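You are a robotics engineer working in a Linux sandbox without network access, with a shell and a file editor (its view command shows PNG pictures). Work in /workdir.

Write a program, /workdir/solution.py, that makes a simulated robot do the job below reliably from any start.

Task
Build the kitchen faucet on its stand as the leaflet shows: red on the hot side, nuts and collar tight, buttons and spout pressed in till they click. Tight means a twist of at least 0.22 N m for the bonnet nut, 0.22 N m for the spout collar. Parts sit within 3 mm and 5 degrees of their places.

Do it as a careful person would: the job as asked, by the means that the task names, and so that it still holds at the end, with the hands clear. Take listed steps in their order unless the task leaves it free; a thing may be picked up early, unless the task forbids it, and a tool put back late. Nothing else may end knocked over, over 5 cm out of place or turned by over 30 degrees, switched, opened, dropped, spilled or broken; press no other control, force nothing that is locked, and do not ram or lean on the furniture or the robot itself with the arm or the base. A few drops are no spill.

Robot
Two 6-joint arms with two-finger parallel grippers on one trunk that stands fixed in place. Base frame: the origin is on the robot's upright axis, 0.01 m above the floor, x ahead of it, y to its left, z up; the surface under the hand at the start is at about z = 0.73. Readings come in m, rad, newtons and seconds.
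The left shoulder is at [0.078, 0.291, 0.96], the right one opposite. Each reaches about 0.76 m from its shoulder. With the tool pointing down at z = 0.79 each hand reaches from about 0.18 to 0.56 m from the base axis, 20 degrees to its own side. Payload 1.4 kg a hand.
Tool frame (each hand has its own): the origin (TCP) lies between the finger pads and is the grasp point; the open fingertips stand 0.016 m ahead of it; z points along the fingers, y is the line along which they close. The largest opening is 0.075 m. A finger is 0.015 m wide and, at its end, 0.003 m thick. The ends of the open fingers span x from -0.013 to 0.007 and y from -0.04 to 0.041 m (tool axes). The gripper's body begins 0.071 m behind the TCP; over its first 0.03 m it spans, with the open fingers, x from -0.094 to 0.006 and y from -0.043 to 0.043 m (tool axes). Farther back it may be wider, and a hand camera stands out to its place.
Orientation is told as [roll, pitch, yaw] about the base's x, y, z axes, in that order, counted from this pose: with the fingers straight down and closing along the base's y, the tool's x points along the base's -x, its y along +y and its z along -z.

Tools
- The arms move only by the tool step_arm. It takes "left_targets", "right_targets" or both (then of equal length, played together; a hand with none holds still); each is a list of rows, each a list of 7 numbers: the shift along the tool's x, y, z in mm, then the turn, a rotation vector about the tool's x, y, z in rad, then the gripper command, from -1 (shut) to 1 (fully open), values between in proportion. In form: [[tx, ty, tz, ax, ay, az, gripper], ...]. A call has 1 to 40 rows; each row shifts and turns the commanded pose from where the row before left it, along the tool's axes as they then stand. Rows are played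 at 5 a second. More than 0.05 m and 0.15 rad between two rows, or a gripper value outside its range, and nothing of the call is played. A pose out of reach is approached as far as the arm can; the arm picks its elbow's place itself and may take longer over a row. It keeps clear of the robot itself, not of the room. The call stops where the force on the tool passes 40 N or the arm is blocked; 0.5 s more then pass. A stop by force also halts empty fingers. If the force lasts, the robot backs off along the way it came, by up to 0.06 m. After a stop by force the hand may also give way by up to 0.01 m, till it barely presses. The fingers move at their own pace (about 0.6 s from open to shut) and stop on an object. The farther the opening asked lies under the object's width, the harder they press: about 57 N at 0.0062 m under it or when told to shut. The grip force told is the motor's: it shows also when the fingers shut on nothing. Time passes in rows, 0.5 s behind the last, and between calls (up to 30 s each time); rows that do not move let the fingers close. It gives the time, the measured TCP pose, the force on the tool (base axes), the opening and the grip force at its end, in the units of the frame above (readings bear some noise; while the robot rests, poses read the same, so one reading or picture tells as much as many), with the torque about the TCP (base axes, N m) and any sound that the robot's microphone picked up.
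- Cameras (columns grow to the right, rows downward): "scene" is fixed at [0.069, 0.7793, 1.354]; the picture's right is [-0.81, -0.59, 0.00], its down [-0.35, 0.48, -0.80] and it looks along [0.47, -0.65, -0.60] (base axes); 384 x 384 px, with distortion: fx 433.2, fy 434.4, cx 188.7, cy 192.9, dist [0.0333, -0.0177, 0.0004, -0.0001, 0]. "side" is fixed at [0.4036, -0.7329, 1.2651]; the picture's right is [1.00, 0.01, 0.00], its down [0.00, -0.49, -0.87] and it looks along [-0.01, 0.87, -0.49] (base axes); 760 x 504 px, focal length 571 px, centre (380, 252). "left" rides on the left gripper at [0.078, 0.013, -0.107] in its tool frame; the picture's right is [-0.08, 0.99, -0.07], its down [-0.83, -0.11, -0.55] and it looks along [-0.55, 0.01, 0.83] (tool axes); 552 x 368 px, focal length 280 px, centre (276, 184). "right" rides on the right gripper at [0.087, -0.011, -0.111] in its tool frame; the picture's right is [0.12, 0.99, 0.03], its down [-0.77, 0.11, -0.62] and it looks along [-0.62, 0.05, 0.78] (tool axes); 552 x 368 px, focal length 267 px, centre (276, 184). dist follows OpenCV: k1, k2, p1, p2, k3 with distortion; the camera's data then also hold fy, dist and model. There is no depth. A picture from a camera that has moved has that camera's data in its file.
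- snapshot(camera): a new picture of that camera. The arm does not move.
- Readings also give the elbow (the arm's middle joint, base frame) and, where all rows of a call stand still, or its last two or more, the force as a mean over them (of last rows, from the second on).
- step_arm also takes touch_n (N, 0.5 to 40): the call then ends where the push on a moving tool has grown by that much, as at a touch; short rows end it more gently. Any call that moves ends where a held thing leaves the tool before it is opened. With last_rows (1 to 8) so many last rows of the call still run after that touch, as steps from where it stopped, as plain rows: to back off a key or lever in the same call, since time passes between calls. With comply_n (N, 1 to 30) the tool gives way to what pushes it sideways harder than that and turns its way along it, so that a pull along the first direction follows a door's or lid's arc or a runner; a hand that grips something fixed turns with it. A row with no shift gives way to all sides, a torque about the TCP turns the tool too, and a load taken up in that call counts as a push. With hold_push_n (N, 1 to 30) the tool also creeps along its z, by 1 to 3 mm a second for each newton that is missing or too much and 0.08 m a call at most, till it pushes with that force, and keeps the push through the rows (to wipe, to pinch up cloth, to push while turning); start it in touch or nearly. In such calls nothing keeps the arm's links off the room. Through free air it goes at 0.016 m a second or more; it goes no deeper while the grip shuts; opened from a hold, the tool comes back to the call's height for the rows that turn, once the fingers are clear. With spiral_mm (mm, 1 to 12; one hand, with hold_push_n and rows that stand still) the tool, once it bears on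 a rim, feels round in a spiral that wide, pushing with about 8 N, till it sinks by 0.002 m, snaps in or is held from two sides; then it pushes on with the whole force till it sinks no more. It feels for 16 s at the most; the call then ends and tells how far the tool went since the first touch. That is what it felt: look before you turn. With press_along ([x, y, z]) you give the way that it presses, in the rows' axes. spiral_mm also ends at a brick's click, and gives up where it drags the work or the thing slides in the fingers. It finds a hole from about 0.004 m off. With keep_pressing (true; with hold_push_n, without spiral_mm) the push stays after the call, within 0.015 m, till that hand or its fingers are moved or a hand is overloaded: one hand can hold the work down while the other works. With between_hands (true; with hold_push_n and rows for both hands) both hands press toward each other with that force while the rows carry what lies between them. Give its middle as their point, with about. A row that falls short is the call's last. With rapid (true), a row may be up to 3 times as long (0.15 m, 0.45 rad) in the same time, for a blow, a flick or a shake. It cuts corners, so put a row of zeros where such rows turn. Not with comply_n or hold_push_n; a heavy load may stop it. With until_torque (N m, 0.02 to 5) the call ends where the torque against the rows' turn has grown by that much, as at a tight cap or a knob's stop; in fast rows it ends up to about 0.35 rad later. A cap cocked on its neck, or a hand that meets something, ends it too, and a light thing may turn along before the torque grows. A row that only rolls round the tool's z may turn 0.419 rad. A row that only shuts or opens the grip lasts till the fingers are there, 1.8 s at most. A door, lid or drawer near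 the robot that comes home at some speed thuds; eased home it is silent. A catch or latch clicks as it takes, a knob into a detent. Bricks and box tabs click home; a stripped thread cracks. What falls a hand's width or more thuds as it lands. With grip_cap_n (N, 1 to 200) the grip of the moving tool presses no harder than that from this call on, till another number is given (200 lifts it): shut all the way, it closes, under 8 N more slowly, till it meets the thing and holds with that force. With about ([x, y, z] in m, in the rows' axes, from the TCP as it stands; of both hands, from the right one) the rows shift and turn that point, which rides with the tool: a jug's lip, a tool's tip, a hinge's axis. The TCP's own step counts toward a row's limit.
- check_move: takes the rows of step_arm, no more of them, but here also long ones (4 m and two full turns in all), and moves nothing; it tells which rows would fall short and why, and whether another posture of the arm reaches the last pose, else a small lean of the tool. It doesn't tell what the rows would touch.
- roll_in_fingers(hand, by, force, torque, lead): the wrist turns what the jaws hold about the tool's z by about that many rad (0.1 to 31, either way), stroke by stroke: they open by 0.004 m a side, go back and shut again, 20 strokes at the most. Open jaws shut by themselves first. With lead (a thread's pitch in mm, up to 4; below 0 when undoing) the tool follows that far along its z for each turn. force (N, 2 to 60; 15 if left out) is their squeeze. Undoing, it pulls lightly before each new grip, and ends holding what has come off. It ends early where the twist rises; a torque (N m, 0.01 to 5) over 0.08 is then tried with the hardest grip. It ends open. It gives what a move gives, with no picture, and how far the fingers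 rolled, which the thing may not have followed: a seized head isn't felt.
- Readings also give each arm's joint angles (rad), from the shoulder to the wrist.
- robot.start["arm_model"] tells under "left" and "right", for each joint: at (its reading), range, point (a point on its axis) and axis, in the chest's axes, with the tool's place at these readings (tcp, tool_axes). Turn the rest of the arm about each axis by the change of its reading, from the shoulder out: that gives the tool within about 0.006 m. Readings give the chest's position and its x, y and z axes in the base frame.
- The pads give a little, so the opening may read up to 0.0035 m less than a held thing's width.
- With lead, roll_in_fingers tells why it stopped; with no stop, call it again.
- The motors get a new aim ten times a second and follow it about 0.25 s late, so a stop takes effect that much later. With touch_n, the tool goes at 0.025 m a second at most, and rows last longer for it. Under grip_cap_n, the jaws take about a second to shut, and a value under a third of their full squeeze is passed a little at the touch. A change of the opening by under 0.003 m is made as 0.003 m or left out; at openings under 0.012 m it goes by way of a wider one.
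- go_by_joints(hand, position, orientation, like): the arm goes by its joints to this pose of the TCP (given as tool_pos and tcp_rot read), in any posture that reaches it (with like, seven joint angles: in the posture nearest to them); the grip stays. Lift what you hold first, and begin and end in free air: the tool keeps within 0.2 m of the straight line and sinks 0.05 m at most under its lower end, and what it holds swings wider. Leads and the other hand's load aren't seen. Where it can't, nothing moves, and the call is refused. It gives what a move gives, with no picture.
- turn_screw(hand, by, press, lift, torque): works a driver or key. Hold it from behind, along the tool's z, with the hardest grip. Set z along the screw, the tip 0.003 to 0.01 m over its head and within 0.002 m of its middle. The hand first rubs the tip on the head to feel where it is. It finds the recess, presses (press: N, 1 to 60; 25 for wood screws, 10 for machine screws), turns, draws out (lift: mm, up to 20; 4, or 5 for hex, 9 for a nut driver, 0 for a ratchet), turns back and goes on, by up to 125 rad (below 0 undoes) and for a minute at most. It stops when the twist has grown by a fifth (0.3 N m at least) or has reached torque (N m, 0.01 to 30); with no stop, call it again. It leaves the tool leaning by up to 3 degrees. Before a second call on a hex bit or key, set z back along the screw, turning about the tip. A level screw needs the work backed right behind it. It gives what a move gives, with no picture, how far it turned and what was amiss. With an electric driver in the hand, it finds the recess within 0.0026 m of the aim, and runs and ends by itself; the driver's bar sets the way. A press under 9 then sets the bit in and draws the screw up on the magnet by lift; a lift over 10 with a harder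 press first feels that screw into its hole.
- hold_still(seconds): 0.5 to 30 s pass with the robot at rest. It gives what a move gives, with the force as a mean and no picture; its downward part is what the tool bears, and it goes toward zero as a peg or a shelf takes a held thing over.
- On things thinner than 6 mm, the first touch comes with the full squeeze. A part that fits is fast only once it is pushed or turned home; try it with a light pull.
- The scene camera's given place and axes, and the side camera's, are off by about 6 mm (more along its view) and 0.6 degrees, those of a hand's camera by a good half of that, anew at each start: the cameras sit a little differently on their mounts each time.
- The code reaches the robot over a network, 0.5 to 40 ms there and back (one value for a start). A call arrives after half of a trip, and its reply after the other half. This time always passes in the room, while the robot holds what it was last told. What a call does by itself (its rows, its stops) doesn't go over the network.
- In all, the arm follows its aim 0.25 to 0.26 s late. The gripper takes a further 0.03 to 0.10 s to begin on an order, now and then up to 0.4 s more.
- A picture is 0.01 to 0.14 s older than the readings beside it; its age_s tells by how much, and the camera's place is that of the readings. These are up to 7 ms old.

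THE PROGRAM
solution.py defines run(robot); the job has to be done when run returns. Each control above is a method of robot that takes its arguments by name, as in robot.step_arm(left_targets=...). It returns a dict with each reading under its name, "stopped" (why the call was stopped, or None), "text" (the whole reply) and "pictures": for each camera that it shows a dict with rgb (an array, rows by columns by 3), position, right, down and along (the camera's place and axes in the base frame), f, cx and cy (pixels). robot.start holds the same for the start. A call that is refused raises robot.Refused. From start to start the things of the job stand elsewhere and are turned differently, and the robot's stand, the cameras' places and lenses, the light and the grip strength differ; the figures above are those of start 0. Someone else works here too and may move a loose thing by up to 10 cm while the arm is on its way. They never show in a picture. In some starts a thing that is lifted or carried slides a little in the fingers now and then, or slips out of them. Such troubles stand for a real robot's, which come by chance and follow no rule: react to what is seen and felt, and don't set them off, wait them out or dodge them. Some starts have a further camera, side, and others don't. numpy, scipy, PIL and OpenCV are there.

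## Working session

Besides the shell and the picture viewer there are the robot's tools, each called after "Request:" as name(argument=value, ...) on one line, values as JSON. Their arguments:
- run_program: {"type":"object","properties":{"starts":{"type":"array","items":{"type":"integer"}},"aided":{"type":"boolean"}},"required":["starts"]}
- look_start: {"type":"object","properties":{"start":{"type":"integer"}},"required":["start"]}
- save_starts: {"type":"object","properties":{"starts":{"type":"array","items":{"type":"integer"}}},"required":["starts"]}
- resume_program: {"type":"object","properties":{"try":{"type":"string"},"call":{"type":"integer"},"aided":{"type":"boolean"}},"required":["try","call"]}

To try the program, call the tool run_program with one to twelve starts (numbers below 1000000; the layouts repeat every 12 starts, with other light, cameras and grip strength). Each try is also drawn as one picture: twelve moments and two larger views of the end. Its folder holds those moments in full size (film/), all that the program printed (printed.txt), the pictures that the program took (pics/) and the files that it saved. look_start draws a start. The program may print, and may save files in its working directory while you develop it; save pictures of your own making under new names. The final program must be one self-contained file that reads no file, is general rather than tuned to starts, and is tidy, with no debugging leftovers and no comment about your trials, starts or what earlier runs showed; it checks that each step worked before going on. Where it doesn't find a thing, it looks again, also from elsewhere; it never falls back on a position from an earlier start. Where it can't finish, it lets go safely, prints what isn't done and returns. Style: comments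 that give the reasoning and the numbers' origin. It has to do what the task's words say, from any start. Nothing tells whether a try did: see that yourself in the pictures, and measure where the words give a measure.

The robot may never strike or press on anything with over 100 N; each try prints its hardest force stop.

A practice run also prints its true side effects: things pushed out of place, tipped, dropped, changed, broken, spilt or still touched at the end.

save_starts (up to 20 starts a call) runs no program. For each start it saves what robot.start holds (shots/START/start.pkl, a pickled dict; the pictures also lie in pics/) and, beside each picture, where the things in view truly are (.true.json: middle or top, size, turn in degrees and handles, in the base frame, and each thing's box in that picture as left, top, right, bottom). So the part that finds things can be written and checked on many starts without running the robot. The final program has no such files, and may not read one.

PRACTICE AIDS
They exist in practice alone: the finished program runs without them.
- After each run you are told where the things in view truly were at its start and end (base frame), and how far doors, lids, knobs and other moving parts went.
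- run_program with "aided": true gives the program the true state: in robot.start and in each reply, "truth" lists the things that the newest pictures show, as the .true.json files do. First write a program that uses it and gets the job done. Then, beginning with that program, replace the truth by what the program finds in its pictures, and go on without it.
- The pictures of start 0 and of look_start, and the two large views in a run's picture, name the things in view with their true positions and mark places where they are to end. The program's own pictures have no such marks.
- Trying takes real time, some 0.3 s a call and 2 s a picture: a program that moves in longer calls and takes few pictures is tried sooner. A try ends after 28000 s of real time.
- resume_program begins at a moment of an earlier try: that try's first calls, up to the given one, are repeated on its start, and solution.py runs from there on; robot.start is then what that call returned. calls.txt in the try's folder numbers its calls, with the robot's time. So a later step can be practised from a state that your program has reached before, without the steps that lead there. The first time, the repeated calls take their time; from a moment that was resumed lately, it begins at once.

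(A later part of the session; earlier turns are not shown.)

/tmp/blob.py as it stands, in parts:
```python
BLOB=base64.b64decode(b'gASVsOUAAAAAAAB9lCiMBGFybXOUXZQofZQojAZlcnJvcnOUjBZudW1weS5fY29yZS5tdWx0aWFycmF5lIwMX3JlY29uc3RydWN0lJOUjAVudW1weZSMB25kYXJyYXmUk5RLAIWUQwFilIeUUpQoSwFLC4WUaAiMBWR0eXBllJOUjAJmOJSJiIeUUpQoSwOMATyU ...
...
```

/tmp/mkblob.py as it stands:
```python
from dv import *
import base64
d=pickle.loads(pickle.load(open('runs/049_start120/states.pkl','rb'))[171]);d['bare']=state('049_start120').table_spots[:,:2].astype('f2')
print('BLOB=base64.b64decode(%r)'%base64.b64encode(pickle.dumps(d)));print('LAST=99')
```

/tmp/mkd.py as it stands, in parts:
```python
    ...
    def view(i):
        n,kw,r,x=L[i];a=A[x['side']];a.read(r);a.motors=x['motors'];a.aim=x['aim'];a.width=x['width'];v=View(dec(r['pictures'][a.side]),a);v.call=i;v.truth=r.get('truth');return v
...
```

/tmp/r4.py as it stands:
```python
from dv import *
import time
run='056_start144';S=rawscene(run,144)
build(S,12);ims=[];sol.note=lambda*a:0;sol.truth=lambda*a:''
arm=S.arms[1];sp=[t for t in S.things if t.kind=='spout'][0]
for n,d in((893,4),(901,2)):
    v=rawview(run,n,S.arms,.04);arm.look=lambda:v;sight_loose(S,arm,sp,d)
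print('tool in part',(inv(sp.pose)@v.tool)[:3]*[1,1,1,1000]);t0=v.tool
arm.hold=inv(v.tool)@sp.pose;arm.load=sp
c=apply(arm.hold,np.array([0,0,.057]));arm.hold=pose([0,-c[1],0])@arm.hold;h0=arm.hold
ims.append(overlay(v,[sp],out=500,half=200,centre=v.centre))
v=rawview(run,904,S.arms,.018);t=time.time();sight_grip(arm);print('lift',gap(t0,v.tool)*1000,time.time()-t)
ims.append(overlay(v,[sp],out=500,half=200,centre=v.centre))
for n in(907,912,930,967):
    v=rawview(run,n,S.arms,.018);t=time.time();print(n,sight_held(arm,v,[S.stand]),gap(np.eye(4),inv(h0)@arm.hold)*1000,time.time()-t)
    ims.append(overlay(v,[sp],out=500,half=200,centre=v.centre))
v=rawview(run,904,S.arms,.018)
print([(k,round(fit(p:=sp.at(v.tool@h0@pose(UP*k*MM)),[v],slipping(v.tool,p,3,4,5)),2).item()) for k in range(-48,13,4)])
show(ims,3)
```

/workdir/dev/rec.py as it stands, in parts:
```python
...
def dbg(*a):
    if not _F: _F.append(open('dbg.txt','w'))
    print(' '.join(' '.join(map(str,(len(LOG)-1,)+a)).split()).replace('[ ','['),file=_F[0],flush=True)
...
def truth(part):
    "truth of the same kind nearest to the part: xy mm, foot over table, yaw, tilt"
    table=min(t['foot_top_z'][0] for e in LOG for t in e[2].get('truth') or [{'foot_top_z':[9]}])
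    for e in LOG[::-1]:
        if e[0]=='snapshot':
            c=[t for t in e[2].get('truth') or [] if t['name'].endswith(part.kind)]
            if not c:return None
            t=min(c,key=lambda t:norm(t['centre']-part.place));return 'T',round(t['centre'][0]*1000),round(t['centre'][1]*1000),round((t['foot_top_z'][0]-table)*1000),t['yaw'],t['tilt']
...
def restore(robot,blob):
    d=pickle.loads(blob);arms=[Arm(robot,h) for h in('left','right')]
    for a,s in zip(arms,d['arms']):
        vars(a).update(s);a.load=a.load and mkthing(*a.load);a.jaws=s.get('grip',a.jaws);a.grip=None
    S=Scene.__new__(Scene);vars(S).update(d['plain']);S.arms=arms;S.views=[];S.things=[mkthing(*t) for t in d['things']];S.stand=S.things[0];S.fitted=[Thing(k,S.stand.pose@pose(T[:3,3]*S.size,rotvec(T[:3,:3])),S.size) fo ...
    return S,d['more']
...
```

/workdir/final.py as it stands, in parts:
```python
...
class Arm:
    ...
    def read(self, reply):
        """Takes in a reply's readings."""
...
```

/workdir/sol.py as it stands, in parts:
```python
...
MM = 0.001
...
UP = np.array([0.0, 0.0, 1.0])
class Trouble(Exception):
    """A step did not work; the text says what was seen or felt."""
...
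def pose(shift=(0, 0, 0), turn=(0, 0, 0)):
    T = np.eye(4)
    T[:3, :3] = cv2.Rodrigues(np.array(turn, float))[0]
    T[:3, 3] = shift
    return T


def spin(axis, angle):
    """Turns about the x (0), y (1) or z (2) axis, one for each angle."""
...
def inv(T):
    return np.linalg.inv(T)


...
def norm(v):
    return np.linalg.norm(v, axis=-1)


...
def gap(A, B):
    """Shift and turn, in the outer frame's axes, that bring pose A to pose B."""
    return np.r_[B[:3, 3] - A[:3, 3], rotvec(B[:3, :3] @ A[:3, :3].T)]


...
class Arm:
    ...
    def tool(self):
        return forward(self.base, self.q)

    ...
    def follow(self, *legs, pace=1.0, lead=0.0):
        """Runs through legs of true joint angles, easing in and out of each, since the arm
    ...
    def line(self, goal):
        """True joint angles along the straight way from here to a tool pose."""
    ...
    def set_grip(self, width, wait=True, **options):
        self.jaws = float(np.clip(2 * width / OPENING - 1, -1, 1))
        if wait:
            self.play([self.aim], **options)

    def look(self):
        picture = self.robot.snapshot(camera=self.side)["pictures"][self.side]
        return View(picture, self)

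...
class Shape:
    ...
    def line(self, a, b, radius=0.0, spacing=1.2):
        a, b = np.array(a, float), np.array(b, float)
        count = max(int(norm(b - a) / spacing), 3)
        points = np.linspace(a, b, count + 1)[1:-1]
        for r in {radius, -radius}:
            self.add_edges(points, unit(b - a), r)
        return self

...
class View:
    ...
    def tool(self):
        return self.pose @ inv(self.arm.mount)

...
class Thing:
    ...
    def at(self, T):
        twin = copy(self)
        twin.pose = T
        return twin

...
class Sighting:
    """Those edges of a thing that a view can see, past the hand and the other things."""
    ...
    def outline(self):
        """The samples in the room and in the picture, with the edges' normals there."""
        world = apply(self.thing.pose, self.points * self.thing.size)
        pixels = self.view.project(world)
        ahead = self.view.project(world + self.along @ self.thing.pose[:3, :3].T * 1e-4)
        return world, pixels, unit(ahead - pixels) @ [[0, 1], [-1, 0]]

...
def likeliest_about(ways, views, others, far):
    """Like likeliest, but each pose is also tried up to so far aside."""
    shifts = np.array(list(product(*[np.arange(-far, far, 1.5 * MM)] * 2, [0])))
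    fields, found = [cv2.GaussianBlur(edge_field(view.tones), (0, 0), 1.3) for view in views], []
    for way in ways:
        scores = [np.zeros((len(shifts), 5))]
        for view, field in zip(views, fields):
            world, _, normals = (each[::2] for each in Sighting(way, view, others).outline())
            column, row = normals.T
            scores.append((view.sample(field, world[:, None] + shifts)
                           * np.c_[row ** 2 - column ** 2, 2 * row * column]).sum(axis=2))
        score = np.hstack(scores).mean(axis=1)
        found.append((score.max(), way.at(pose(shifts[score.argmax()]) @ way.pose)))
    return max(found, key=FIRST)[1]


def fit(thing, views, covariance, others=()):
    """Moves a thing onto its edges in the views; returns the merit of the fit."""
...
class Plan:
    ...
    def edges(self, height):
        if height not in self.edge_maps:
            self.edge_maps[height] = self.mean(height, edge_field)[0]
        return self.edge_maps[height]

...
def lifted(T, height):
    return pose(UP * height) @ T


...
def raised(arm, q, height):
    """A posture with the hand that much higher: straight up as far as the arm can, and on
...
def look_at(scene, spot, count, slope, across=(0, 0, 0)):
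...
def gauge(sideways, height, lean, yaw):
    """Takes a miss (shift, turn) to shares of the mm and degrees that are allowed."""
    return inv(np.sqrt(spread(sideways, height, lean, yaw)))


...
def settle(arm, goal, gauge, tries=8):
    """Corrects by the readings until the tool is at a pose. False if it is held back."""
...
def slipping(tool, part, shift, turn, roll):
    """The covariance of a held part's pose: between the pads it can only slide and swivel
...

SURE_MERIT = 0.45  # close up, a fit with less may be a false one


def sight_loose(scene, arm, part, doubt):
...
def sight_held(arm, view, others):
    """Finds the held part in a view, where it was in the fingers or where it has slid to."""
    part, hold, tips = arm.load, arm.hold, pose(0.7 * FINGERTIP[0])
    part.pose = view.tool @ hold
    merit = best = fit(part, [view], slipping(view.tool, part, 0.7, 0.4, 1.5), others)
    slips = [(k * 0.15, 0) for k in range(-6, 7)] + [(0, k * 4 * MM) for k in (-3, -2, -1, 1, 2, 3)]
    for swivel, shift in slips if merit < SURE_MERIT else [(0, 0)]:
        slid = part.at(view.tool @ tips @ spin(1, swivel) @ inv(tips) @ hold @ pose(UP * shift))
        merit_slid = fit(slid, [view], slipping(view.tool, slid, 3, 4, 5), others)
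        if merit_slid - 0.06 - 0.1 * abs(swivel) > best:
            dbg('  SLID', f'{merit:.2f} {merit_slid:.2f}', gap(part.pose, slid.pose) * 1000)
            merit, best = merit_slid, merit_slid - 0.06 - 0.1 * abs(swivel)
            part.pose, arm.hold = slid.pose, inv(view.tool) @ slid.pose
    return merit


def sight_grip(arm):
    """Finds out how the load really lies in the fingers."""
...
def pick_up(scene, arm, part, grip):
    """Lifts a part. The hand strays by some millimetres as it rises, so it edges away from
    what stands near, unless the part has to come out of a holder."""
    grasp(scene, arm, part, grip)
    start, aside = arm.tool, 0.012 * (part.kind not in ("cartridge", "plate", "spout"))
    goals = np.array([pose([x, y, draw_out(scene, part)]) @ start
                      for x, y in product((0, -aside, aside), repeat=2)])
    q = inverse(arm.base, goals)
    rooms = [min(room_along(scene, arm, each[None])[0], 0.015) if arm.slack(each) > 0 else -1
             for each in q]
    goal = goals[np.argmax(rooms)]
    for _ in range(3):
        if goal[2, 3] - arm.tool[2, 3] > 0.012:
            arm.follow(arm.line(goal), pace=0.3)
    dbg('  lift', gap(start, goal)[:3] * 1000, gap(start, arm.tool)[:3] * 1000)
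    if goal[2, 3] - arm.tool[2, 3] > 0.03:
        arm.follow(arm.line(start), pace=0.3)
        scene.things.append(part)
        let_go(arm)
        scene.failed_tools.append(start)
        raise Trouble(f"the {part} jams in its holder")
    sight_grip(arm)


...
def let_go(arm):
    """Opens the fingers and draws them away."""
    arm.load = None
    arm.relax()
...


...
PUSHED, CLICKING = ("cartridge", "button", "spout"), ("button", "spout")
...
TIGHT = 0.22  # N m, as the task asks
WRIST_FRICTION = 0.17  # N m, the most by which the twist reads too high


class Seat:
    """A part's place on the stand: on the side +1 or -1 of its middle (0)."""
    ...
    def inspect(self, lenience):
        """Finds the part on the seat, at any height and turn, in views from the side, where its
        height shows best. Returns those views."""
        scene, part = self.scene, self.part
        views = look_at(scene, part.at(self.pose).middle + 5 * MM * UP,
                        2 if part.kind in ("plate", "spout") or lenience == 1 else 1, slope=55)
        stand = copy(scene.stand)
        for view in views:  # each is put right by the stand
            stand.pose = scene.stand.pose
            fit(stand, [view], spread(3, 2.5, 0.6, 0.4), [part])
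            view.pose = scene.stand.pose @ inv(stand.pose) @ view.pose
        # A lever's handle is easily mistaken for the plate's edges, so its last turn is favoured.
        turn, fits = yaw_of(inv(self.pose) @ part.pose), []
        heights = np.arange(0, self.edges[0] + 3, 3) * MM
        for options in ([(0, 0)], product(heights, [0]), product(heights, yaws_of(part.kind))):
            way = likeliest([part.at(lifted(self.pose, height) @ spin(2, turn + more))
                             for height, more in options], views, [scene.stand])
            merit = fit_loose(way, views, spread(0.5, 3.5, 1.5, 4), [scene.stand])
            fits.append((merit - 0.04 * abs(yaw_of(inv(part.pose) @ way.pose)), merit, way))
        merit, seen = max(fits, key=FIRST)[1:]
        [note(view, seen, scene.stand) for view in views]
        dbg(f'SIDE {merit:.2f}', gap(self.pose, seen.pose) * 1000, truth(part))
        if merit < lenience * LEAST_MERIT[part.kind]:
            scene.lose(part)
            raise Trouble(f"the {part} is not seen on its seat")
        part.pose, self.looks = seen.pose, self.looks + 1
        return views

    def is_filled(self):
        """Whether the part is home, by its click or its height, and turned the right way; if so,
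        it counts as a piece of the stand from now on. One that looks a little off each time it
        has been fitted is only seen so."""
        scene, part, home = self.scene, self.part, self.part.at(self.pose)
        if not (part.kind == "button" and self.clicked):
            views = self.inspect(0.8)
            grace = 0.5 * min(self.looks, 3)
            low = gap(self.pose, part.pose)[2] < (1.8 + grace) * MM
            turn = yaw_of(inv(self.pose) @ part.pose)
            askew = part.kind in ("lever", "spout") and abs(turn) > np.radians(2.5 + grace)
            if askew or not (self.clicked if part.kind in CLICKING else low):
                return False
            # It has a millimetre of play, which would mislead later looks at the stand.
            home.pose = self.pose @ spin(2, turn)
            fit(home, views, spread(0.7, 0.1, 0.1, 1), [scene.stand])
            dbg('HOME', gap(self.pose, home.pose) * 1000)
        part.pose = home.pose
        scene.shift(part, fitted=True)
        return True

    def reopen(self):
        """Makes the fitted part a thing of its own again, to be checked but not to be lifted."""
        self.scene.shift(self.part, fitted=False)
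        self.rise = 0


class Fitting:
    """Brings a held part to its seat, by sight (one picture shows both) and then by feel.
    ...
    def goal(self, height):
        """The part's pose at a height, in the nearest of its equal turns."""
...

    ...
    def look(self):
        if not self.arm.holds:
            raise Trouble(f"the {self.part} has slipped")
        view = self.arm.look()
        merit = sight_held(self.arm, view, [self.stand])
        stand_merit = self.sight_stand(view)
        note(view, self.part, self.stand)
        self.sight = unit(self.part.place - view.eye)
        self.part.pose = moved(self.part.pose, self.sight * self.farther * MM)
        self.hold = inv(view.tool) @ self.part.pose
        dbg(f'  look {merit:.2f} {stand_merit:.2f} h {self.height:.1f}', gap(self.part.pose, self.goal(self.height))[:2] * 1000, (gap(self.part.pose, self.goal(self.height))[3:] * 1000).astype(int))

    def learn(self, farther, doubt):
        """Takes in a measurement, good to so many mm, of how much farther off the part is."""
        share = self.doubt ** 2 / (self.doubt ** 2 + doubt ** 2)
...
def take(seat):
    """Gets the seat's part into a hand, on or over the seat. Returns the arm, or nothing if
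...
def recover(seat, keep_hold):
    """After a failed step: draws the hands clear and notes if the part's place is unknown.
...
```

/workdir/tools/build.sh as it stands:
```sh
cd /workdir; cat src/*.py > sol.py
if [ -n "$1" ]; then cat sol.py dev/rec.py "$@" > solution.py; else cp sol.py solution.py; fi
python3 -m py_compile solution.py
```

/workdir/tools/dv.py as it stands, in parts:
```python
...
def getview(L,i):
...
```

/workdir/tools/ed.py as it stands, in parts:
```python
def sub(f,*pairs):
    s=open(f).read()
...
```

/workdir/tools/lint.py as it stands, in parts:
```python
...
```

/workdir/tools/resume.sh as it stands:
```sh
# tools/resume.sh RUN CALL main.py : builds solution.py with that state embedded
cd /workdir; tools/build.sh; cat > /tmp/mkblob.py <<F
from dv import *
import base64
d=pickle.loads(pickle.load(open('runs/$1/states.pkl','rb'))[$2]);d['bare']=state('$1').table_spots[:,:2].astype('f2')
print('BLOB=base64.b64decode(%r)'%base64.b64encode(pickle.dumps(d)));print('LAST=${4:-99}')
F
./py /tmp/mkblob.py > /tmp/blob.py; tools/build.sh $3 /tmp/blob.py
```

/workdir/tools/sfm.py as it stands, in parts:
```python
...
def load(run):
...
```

```bash
cd /workdir; cp sol.py /tmp/sol_old.py; PYTHONPATH=tools python3 - <<'E'
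from ed import *
sub('src/85_fitting.py','''        height shows best. Returns those views."""
        scene, part = self.scene, self.part
        views = look_at(scene, part.at(self.pose).middle + 5 * MM * UP,
                        2 if part.kind in ("plate", "spout") or lenience == 1 else 1, slope=55)
''','''        height shows best. Returns those views. The same view would mislead in the same way, so
        each further look takes more of them. A lever's turn only shows along its handle."""
        scene, part = self.scene, self.part
        count = 2 if part.kind in ("plate", "spout") or lenience == 1 else 1
        views = look_at(scene, part.at(self.pose).middle + 5 * MM * UP, min(count + self.looks, 3),
                        slope=55, across=self.pose[:3, 1] * (part.kind == "lever"))
''','''            if askew or not (self.clicked if part.kind in CLICKING else low):
                return False
''','''            if part.kind in CLICKING and not self.clicked:
                return False
            if askew or not (low or part.kind in CLICKING):
                if self.looks < MOST_LOOKS:
                    return False
                print(f"The {part} may not sit right: it does from near, but not from the side.")
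''','''        it counts as a piece of the stand from now on. One that looks a little off each time it
        has been fitted is only seen so."""
''','''        it counts as a piece of the stand from now on. One that looks a little off each time the
        hand has found it home is most likely only seen so."""
''','''        self.rise = 0
''','''        self.rise, self.looks = 0, 1
''','''WRIST_FRICTION = 0.17  # N m, the most by which the twist reads too high
''','''WRIST_FRICTION = 0.17  # N m, the most by which the twist reads too high
MOST_LOOKS = 6  # at one fitted part
''','''        self.hold = inv(view.tool) @ self.part.pose
        dbg(f'  look {merit:.2f} {stand_merit:.2f} h {self.height:.1f}', gap(self.part.pose, self.goal(self.height))[:2] * 1000, (gap(self.part.pose, self.goal(self.height))[3:] * 1000).astype(int))
''','''        self.hold = inv(view.tool) @ self.part.pose
        dbg(f'  look {merit:.2f} {stand_merit:.2f} h {self.height:.1f}', gap(self.part.pose, self.goal(self.height))[:2] * 1000, (gap(self.part.pose, self.goal(self.height))[3:] * 1000).astype(int))
        if self.height < self.seat.edges[-1] and norm(gap(self.part.pose, self.goal(0))[:2]) > 0.015:
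            raise Trouble(f"the {self.part} has come down beside its seat")
''')
sub('src/80_hand.py','''    slips = [(k * 0.15, 0) for k in range(-6, 7)] + [(0, k * 4 * MM) for k in (-3, -2, -1, 1, 2, 3)]
    for swivel, shift in slips if merit < SURE_MERIT else [(0, 0)]:
        slid = part.at(view.tool @ tips @ spin(1, swivel) @ inv(tips) @ hold @ pose(UP * shift))
        merit_slid = fit(slid, [view], slipping(view.tool, slid, 3, 4, 5), others)
        if merit_slid - 0.06 - 0.1 * abs(swivel) > best:
            dbg('  SLID', f'{merit:.2f} {merit_slid:.2f}', gap(part.pose, slid.pose) * 1000)
            merit, best = merit_slid, merit_slid - 0.06 - 0.1 * abs(swivel)
            part.pose, arm.hold = slid.pose, inv(view.tool) @ slid.pose
    return merit
''','''    far = 14 if part.kind == "spout" else 3  # steps of 4 mm; the spout has its riser to slide by
    # The poorer the fit, the more is tried: neither a swivel nor a shift, either, or both.
    ways = int(merit < SURE_MERIT) + int(merit < NO_MERIT + 0.05)
    for swivel, shift in product(np.arange(-6, 7) * 0.15, np.arange(-far, far + 1) * 4 * MM):
        if np.count_nonzero([swivel, shift]) > ways:
            continue
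        slid = part.at(view.tool @ tips @ spin(1, swivel) @ inv(tips) @ hold @ pose(UP * shift))
        merit_slid = fit(slid, [view], slipping(view.tool, slid, 3, 4, 5), others)
        worth = merit_slid - 0.06 - 0.1 * abs(swivel) - 2 * max(abs(shift) - 0.012, 0)
        if worth > best:
            dbg('  SLID', f'{merit:.2f} {merit_slid:.2f}', round(swivel, 2), round(shift / MM), gap(view.tool @ hold, slid.pose) * 1000)
            merit, best, part.pose = merit_slid, worth, slid.pose
            if merit > NO_MERIT:
                arm.hold = inv(view.tool) @ slid.pose
    if merit < NO_MERIT:
        raise Trouble(f"the {part} is not seen in the fingers")
    return merit
''','''SURE_MERIT = 0.45  # close up, a fit with less may be a false one
''','''SURE_MERIT = 0.45  # close up, a fit with less may be a false one
NO_MERIT = 0.23    # and one with less than this is
''','''    start, aside = arm.tool, 0.012 * (part.kind not in ("cartridge", "plate", "spout"))
''','''    start, hold = arm.tool, arm.hold
    aside = 0.012 * (part.kind not in ("cartridge", "plate", "spout"))
''','''    if goal[2, 3] - arm.tool[2, 3] > 0.03:
        arm.follow(arm.line(start), pace=0.3)
        scene.things.append(part)
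        let_go(arm)
        scene.failed_tools.append(start)
        raise Trouble(f"the {part} jams in its holder")
    sight_grip(arm)
''','''    jams = goal[2, 3] - arm.tool[2, 3] > 0.03
    if not jams:
        sight_grip(arm)
    slid = (arm.tool @ (hold - arm.hold))[2, 3] * (part.kind == "spout" and not part.fallen)
    if jams or slid > 0.025:  # its foot is then still in the block
        arm.follow(arm.line(lifted(start, slid)), pace=0.3)
        part.pose = start @ hold
        scene.things.append(part)
        let_go(arm)
        scene.failed_tools.append(start)
        raise Trouble(f"the {part} does not come out of its holder")
    if slid > 5 * MM:
        arm.follow([raised(arm, arm.q, slid * t) for t in (0.5, 1)], pace=0.3)
''')
sub('src/50_fit.py','''            world, _, normals = (each[::2] for each in Sighting(way, view, others).outline())
''','''            seen = Sighting(way, view, others)
            world, _, normals = (each[::max(2, len(seen) // 90)] for each in seen.outline())
''')
E
cp solution.py /tmp/keep_solution.py; tools/build.sh; cp /tmp/keep_solution.py solution.py; ./py /tmp/r4.py
cat > /tmp/r8.py <<'E'
from dv import *
import time
sys.path.append('/tmp');import sol_old;sol_old.dbg=lambda*a:0;sol.dbg=lambda*a:0
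n=0
for f in sorted(glob.glob('/tmp/poor_*.pkl')):
    L0,C=pickle.load(open(f,'rb'))
    for i,e in C:
        v,T=getview([L0,e],1);a=v.arm;out=[]
        for F in(sol_old.sight_held,sol.sight_held):
            a.load=copy(T[0]);a.hold=inv(v.tool)@T[0].pose;t=time.time()
            try:m=F(a,v,[T[1]])
            except Exception as x:m=-1
            out.append((m,a.load.pose,time.time()-t))
        n+=1;d=gap(out[0][1],out[1][1])*1000
        if norm(d[:3])>.5 or out[1][0]<.3:print(f,i,T[0].kind,round(out[0][0],2),round(out[1][0],2),d,round(out[1][2],1))
print(n)
E
timeout 400 ./py /tmp/r8.py
```

```text
  loose spout 0.57 [  3.1   3.3   3.6 -19.1  -5.   16.4]
  loose spout 0.64 [-0.5 -1.2  1.4  4.4 -2.  -6.1]
tool in part [[ 0.4 -0.7 -0.6  2.4]
 [-0.3 -0.7  0.6 -1.5]
 [-0.9 -0.  -0.5 58.5]]
  held 0.15 [ -2.6   0.6  -1.9 -32.6  -3.3 -19.8]
  SLID 0.14 0.33 -0.3 -52 [  7.7   9.1 -57.  113.8 -81.7   6. ]
  SLID 0.33 0.35 -0.15 -52 [  6.3   7.6 -56.1 107.8 -73.1   7.1]
  SLID 0.35 0.52 -0.15 -32 [ -1.2  -1.8 -30.8 -11.2  19.7  26. ]
  SLID 0.52 0.52 0.0 -40 [ -1.2  -1.7 -30.8 -11.5  21.3  27.4]
  SLID 0.52 0.52 0.0 -36 [ -1.3  -1.7 -30.8 -11.5  20.9  26.4]
  SLID 0.52 0.52 0.0 -28 [ -1.9  -2.7 -30.5 -15.9  25.5  26.5]
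lift [ 0.2  0.7 47.1  6.3 -4.7  2. ] 6.33289098739624
907 0.5161814775734312 [  2.   -3.3 -27.3 -24.9  -9.9  65. ] 0.03492259979248047
912 0.5006014614093455 [  2.   -3.3 -27.3 -24.9  -9.9  65. ] 0.0327448844909668
  SLID 0.44 0.53 0.0 -4 [ -2.9  -2.9  -0.  -40.2  40.8  -5.2]
  SLID 0.53 0.53 0.0 0 [ -3.1  -3.1   0.1 -41.   41.4  -6. ]
930 0.5319386954203333 [  5.5  -5.9 -27.2 -61.5 -55.4  60.9] 0.796658992767334
967 0.5023975302400588 [  5.5  -5.9 -27.2 -61.5 -55.4  60.9] 0.03578066825866699
[(-48, 0.29), (-44, 0.34), (-40, 0.33), (-36, 0.31), (-32, 0.52), (-28, 0.52), (-24, 0.48), (-20, 0.31), (-16, 0.33), (-12, 0.2), (-8, 0.2), (-4, 0.2), (0, 0.17), (4, 0.14), (8, 0.16), (12, 0.16)]
/tmp/poor_044_start6.pkl 1230 button 0.43 0.52 [   3.1   -0.3   -2.4  -70.4 -963.4   61.9] 0.3
/tmp/poor_044_start6.pkl 1287 button 0.6 0.69 [  1.4  -0.3  -1.4  -3.  -65.4 -11.2] 0.3
97
```

View /workdir/v/a.png

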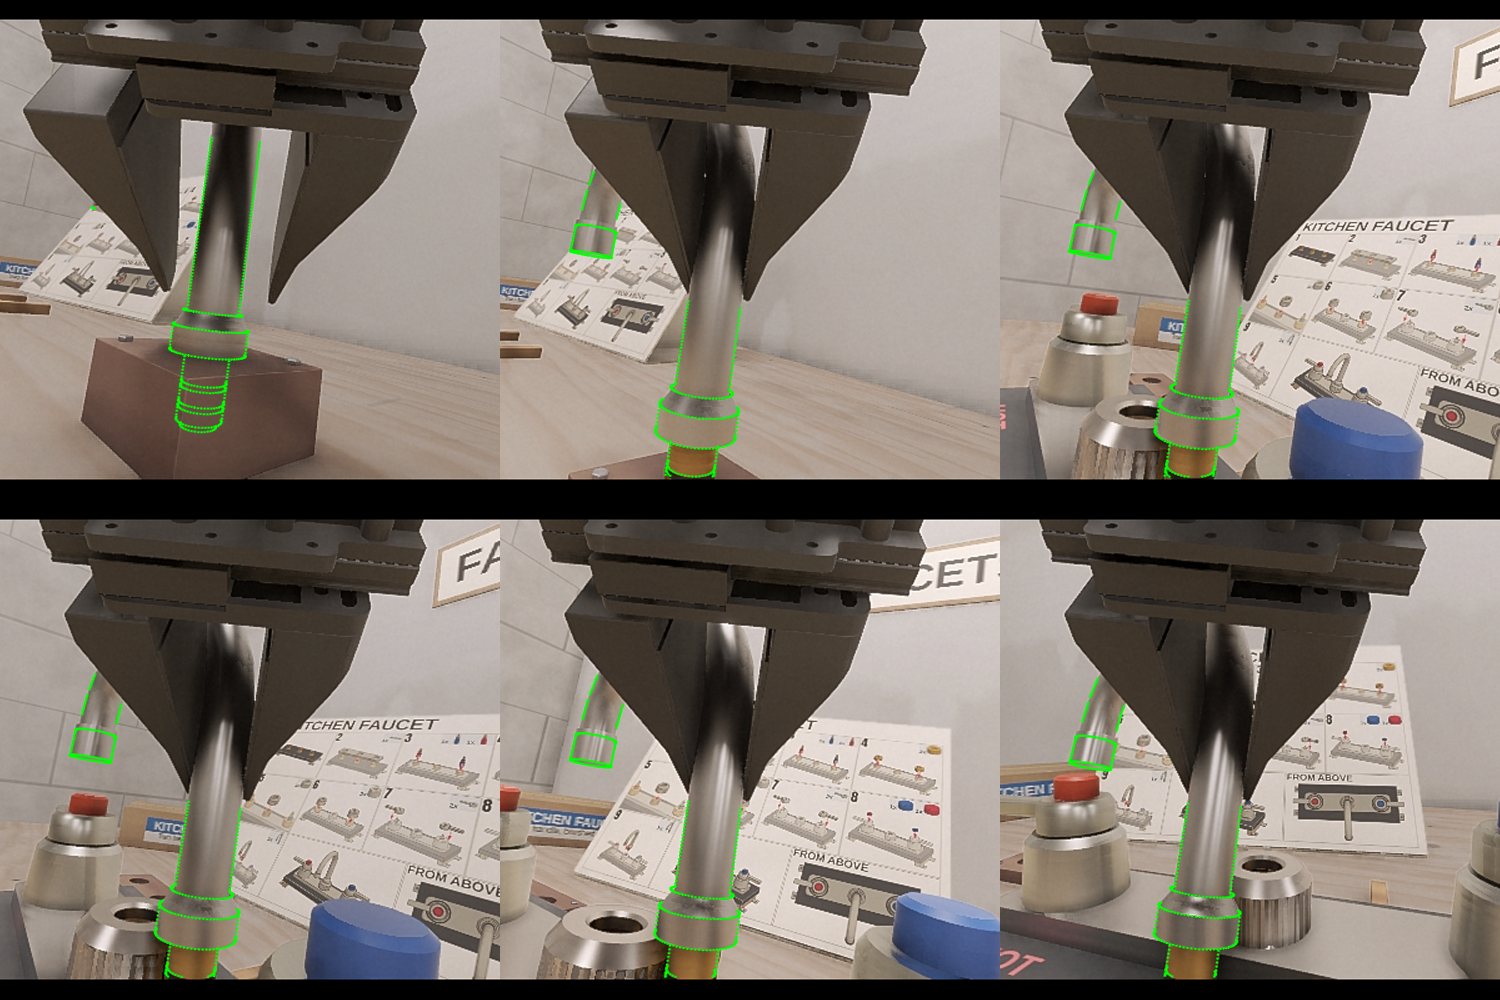

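```bash
cd /workdir; grep -h " held 0.[012]" runs/0[345]*/dbg.txt | cut -c1-60 | head -20; cat > dev/m12.py <<'E'
def main(robot):
    global grasp
    S,more=restore(robot,BLOB);seat=Seat(S,'spout',None,0);G=grasp;far=[.029,.014]
    def slid(scene,arm,part,grip):
        G(scene,arm,part,grip)
        F=arm.follow
        def follow(*a,**k):
            del arm.follow
            if traceback.extract_stack()[-2].name=='pick_up':
                d=far.pop(0);T=lifted(arm.tool,d);arm.load=None;arm.set_grip(.03);F(arm.line(T),pace=.3);settle(arm,T,gauge(1.5,1.5,1.5,1.5));arm.set_grip(0);arm.load=part
                return F(a[0][-2:],**k)
            F(*a,**k)
        arm.follow=follow
    grasp=slid
    for k in range(4):
        try:
            arm=take(seat)
            if arm:
                f=Fitting(seat,arm);f.look();dbg('OVER',truth(seat.part));break
        except Trouble as t:
            dbg('TROUBLE',t,truth(seat.part));recover(seat,True)
E
tools/resume.sh 049_start120 171 dev/m12.py
```

```text
1040 held 0.21 [-1.5 -0.1 -0.7 -0.5 3.4 0.5]
859 held 0.17 [0.4 0.2 -0.1 -54.2 -29.2 -30.6]
862 held 0.24 [-1. 0.3 1. 1. -11. -5.3]
```

Request:
resume_program(try="049_start120", call=171, aided=true)

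```text
start 120: the program ran to its end; ended at 478 s after 43 calls; force stops 0; side effects: fct spout is still touched; picture: runs/058_start120/film.png
truly, at the start (base frame, m): deck plate middle [0.59, 0.141, 0.748], turned -79.0 degrees; hot cartridge middle [0.317, 0.412, 0.761], turned 73.0 degrees; trim bell middle [0.548, -0.077, 0.747], turned -118.0 degrees; faucet lever middle [0.342, 0.079, 0.738], turned 149.0 degrees; cold cartridge middle [0.525, 0.473, 0.761], turned -48.0 degrees; trim bell middle [0.397, -0.263, 0.747], turned 13.0 degrees; faucet lever middle [0.37, -0.053, 0.738], turned 108.0 degrees; bonnet nut middle [0.229, 0.372, 0.739], turned -168.0 degrees; hot button middle [0.532, 0.294, 0.736], turned -15.0 degrees; bonnet nut middle [0.386, 0.131, 0.739], turned -21.0 degrees; cold button middle [0.486, 0.432, 0.736], turned -110.0 degrees; spout collar middle [0.408, 0.361, 0.743], turned -81.0 degrees; gooseneck spout middle [0.637, -0.205, 0.821], turned -173.0 degrees
truly, at the end (base frame, m): deck plate middle [0.477, 0.142, 0.778], turned -83.0 degrees; hot cartridge middle [0.463, 0.243, 0.809], turned 99.0 degrees; trim bell middle [0.548, -0.077, 0.747], turned -118.0 degrees; faucet lever middle [0.342, 0.079, 0.738], turned 149.0 degrees; cold cartridge middle [0.489, 0.041, 0.809], turned -82.0 degrees; trim bell middle [0.397, -0.263, 0.747], turned 13.0 degrees; faucet lever middle [0.37, -0.053, 0.738], turned 108.0 degrees; bonnet nut middle [0.229, 0.372, 0.739], turned -168.0 degrees; hot button middle [0.532, 0.294, 0.736], turned -15.0 degrees; bonnet nut middle [0.386, 0.131, 0.739], turned -21.0 degrees; cold button middle [0.486, 0.432, 0.736], turned -110.0 degrees; spout collar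 middle [0.408, 0.361, 0.743], turned -81.0 degrees; gooseneck spout middle [0.426, 0.158, 0.908], turned -113.0 degrees; leaflet middle [0.789, 0.292, 0.859], turned -74.0 degrees
```

```bash
cd /workdir; cut -c1-200 runs/057_start120/dbg.txt
```

```text
cut: runs/057_start120/dbg.txt: No such file or directory
```

```bash
cd /workdir; ls -d runs/05[678]*; ls runs/057*; cat runs/057*/printed.txt; cut -c1-200 runs/058_start120/dbg.txt; grep -A2 " held 0.[012]" runs/0[34]*/dbg.txt | cut -c1-140
```

```text
runs/056_start138
runs/056_start139
runs/056_start141
runs/056_start143
runs/056_start144
runs/058_start120
0 PART spout 13.3 ('right', 60)
1 travel left ((0, 0), (0, 9), (9, 9)) 0 [30. 30.]
3 travel right ((0, 0), (0, 10), (10, 9)) 0 [30. 26.5]
5 loose spout 0.58 [3.1 3.7 4.9 -13.3 -12. 13.4]
9 loose spout 0.58 [-1. -0.8 0.9 -3.6 4.9 -1.1]
9 pick miss [0.3 0.2 -0.1 -5.9 11.8 4.1]
10 width 0.0192 0.019255983105159753
16 lift [0. 0. 50.] [-0. 0.5 44.8]
17 held 0.14 [1.6 0.1 0.3 2.5 -1.4 -3.8]
17 SLID 0.14 0.34 -0.3 -52 [12.6 14.8 -54.3 166.2 -121.5 -21.8]
17 SLID 0.34 0.34 -0.3 -48 [9.1 10.3 -52.9 130.8 -94. -15.9]
17 SLID 0.34 0.35 -0.3 -44 [8. 8.4 -49.5 96.5 -76.4 -7.9]
17 SLID 0.35 0.36 -0.15 -48 [8.6 9.5 -48.6 107.9 -82.3 -11.3]
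17 SLID 0.36 0.36 -0.15 -32 [-0.3 -1.1 -33.2 70.9 -49.8 -35.7]
17 SLID 0.36 0.49 -0.15 -28 [-0.4 -0.1 -26.5 12.1 3.8 -5.8]
17 SLID 0.49 0.50 0.0 -32 [-0.6 -0.3 -26.4 11.8 6.3 -5.1]
17 SLID 0.50 0.51 0.0 -28 [-1.3 -1.2 -26.1 8.6 9.1 -7. ]
17 SLID 0.51 0.51 0.0 -24 [-1.5 -1.6 -26. 6.9 9.2 -8.6]
21 TROUBLE the spout does not come out of its holder ('T', 637, -205, 19, -172.0, 1)
24 PART spout 14.6 ('right', 65)
25 travel right ((0, 0), (0, 9), (9, 9)) 0 [30. 30.]
27 loose spout 0.62 [3.1 0.1 -1.9 6.6 18.7 24.4]
32 loose spout 0.61 [-3. 0.5 1.2 -3.6 12.9 -3.8]
32 pick miss [-1.1 0.1 0.8 -2.4 28.1 1.4]
33 width 0.0192 0.019255983105159753
39 lift [0. 0. 50.] [-2.3 -0.5 42. ]
40 held 0.21 [0.9 0.2 0.3 38.9 9.2 16.6]
40 SLID 0.21 0.33 -0.15 -28 [10.1 3.9 -30.7 68.7 -160.6 -3.5]
40 SLID 0.33 0.38 -0.15 -24 [3.7 1.2 -22.4 33.2 -79.3 20.3]
40 SLID 0.38 0.40 -0.15 -20 [3.1 1.2 -22.2 40. -79.6 15.2]
40 SLID 0.40 0.56 -0.15 -16 [-3.7 -2. -13.8 1.5 2.4 30.4]
40 SLID 0.56 0.58 -0.15 -8 [-3.9 -1.9 -13.7 6.2 2.7 30.2]
40 SLID 0.58 0.58 0.0 -16 [-3.8 -1.9 -13.7 6.4 3.5 31.4]
40 SLID 0.58 0.59 0.0 -12 [-3.8 -1.9 -13.7 5.9 3.8 31.6]
41 travel right ((0, 1), (1, 9), (9, 9)) 0 [16.1 18. ]
43 look 0.54 0.49 h 35.3 [-0.8 2.4] [0 3 0]
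43 OVER ('T', 426, 158, 89, -113.0, 1)
43 real s 415
runs/036_start58/dbg.txt:1040 held 0.21 [-1.5 -0.1 -0.7 -0.5 3.4 0.5]
runs/036_start58/dbg.txt-1040 travel left ((0, 0), (0, 8), (8, 8)) 0 [21.4 14. ]
runs/036_start58/dbg.txt-1042 SLID 0.24 0.32 [1.5 1.2 -0.8 40.4 -57.2 -3.9]
--
runs/038_start71/dbg.txt:859 held 0.17 [0.4 0.2 -0.1 -54.2 -29.2 -30.6]
runs/038_start71/dbg.txt-859 travel right ((0, 2), (2, 9), (9, 8)) 0 [-10.1 15.8]
runs/038_start71/dbg.txt-860 >> step_arm ['stopped in row 13 (right hand): the force on the tool passed its limit at 52 N (the readings are 
--
runs/038_start71/dbg.txt:862 held 0.24 [-1. 0.3 1. 1. -11. -5.3]
runs/038_start71/dbg.txt-863 travel right ((0, 3), (3, 8), (8, 8)) 0 [-11.6 15.8]
runs/038_start71/dbg.txt-864 >> step_arm ['stopped in row 14 (right hand): the force on the tool passed its limit at 40 N (the readings are ls: cannot access 'runs/057*': No such file or directory
cat: 'runs/057*/printed.txt': No such file or directory
```

```bash
cd /workdir; python3 tools/final.py && python3 tools/lint.py final.py; awk 'length>100' final.py; cp final.py solution.py; diff solution.py runs/056_start138/solution.py
```

```text
Traceback (most recent call last):
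  File "/workdir/tools/final.py", line 19, in <module>
    assert s.count(a)==1,a
           ^^^^^^^^^^^^^
AssertionError:             merit, best = merit_slid, merit_slid - 0.06 - 0.1 * abs(swivel)
            part.pose, arm.hold = slid.pose, inv(view.tool) @ slid.pose
    return merit
```

```bash
cd /workdir; cat tools/final.py
```

```text
"src -> final.py without the development lines"
import glob,re
s=''.join(open(f).read() for f in sorted(glob.glob('/workdir/src/*.py')))
s='\n'.join(l for l in s.split('\n') if not re.match(r'\s*(dbg\(|note\(|\[note\(|self\.groups)',l))
for a,b in[('stand_merit = self.sight_stand','self.sight_stand'),('stand_merit = fit(','fit('),('merit = sight_held(self','sight_held(self'),
 ('    merit = fit(part, [view], slipping(view.tool, part, 1.2','    fit(part, [view], slipping(view.tool, part, 1.2'),
 ('''        merit, self.stand = max([(fit(stand, [view], spread(1.3, 1, 0.4, 0.3), [self.part]), stand)
                                 for stand in (self.stand, anew)], key=FIRST)
        return merit
''','''        near = spread(1.3, 1, 0.4, 0.3)
        self.stand = max(self.stand, anew, key=lambda stand: fit(stand, [view], near, [self.part]))
'''),
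 ('''            merit, best = merit_slid, merit_slid - 0.06 - 0.1 * abs(swivel)
            part.pose, arm.hold = slid.pose, inv(view.tool) @ slid.pose
    return merit
''','''            best = merit_slid - 0.06 - 0.1 * abs(swivel)
            part.pose, arm.hold = slid.pose, inv(view.tool) @ slid.pose
''')]:
    assert s.count(a)==1,a
    s=s.replace(a,b)
s=re.sub(r'\n+(# -{20,}\n# [A-Z])',r'\n\n\n\1',s).rstrip()+'\n'
assert not re.search(r'dbg\(|note\(|truth|keep\(|traceback',s)
open('/workdir/final.py','w').write(s)
for n,l in enumerate(s.split('\n'),1):
    if len(l)>100:print(n,len(l),l.strip()[:60])
```

```bash
cd /workdir; PYTHONPATH=tools python3 - <<'E'
from ed import *
s=open('tools/final.py').read()
a=s.index(" ('''            merit, best = merit_slid");b=s.index(")]:")
s=s[:a]+""" ('''in the fingers")
    return merit
''','''in the fingers")
'''"""+s[b:]
open('tools/final.py','w').write(s)
sub('src/85_fitting.py','''        if self.height < self.seat.edges[-1] and norm(gap(self.part.pose, self.goal(0))[:2]) > 0.015:
''','''        aside = norm(gap(self.part.pose, self.goal(0))[:2])
        if self.height < self.seat.edges[-1] and aside > 0.015:
''')
sub('src/80_hand.py','''NO_MERIT = 0.23    # and one with less than this is
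''','''NO_MERIT = 0.23    # a true fit always has more
''')
E
python3 tools/final.py && python3 tools/lint.py final.py && cp final.py solution.py; diff runs/056_start138/solution.py solution.py
```

```text
unused {'run'}
unread set()
unset set()
935c935,936
<             world, _, normals = (each[::2] for each in Sighting(way, view, others).outline())
---
>             seen = Sighting(way, view, others)
>             world, _, normals = (each[::max(2, len(seen) // 90)] for each in seen.outline())
2022a2024
> NO_MERIT = 0.23    # a true fit always has more
2061,2062c2063,2068
<     slips = [(k * 0.15, 0) for k in range(-6, 7)] + [(0, k * 4 * MM) for k in (-3, -2, -1, 1, 2, 3)]
<     for swivel, shift in slips if merit < SURE_MERIT else [(0, 0)]:
---
>     far = 14 if part.kind == "spout" else 3  # steps of 4 mm; the spout has its riser to slide by
>     # The poorer the fit, the more is tried: neither a swivel nor a shift, either, or both.
>     ways = int(merit < SURE_MERIT) + int(merit < NO_MERIT + 0.05)
>     for swivel, shift in product(np.arange(-6, 7) * 0.15, np.arange(-far, far + 1) * 4 * MM):
>         if np.count_nonzero([swivel, shift]) > ways:
>             continue
2065,2067c2071,2077
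<         if merit_slid - 0.06 - 0.1 * abs(swivel) > best:
<             best = merit_slid - 0.06 - 0.1 * abs(swivel)
<             part.pose, arm.hold = slid.pose, inv(view.tool) @ slid.pose
---
>         worth = merit_slid - 0.06 - 0.1 * abs(swivel) - 2 * max(abs(shift) - 0.012, 0)
>         if worth > best:
>             merit, best, part.pose = merit_slid, worth, slid.pose
>             if merit > NO_MERIT:
>                 arm.hold = inv(view.tool) @ slid.pose
>     if merit < NO_MERIT:
>         raise Trouble(f"the {part} is not seen in the fingers")
2123c2133,2134
<     start, aside = arm.tool, 0.012 * (part.kind not in ("cartridge", "plate", "spout"))
---
>     start, hold = arm.tool, arm.hold
>     aside = 0.012 * (part.kind not in ("cartridge", "plate", "spout"))
2133,2134c2144,2150
<     if goal[2, 3] - arm.tool[2, 3] > 0.03:
<         arm.follow(arm.line(start), pace=0.3)
---
>     jams = goal[2, 3] - arm.tool[2, 3] > 0.03
>     if not jams:
>         sight_grip(arm)
>     slid = (arm.tool @ (hold - arm.hold))[2, 3] * (part.kind == "spout" and not part.fallen)
>     if jams or slid > 0.025:  # its foot is then still in the block
>         arm.follow(arm.line(lifted(start, slid)), pace=0.3)
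>         part.pose = start @ hold
2138,2139c2154,2156
<         raise Trouble(f"the {part} jams in its holder")
<     sight_grip(arm)
---
>         raise Trouble(f"the {part} does not come out of its holder")
>     if slid > 5 * MM:
>         arm.follow([raised(arm, arm.q, slid * t) for t in (0.5, 1)], pace=0.3)
2236a2254
> MOST_LOOKS = 6  # at one fitted part
2261c2279,2280
<         height shows best. Returns those views."""
---
>         height shows best. Returns those views. The same view would mislead in the same way, so
>         each further look takes more of them. A lever's turn only shows along its handle."""
2263,2264c2282,2284
<         views = look_at(scene, part.at(self.pose).middle + 5 * MM * UP,
<                         2 if part.kind in ("plate", "spout") or lenience == 1 else 1, slope=55)
---
>         count = 2 if part.kind in ("plate", "spout") or lenience == 1 else 1
>         views = look_at(scene, part.at(self.pose).middle + 5 * MM * UP, min(count + self.looks, 3),
>                         slope=55, across=self.pose[:3, 1] * (part.kind == "lever"))
2287,2288c2307,2308
<         it counts as a piece of the stand from now on. One that looks a little off each time it
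<         has been fitted is only seen so."""
---
>         it counts as a piece of the stand from now on. One that looks a little off each time the
>         hand has found it home is most likely only seen so."""
2296c2316
<             if askew or not (self.clicked if part.kind in CLICKING else low):
---
>             if part.kind in CLICKING and not self.clicked:
2297a2318,2321
>             if askew or not (low or part.kind in CLICKING):
>                 if self.looks < MOST_LOOKS:
>                     return False
>                 print(f"The {part} may not sit right: it does from near, but not from the side.")
2308c2332
<         self.rise = 0
---
>         self.rise, self.looks = 0, 1
2356a2381,2383
>         aside = norm(gap(self.part.pose, self.goal(0))[:2])
>         if self.height < self.seat.edges[-1] and aside > 0.015:
>             raise Trouble(f"the {self.part} has come down beside its seat")
```

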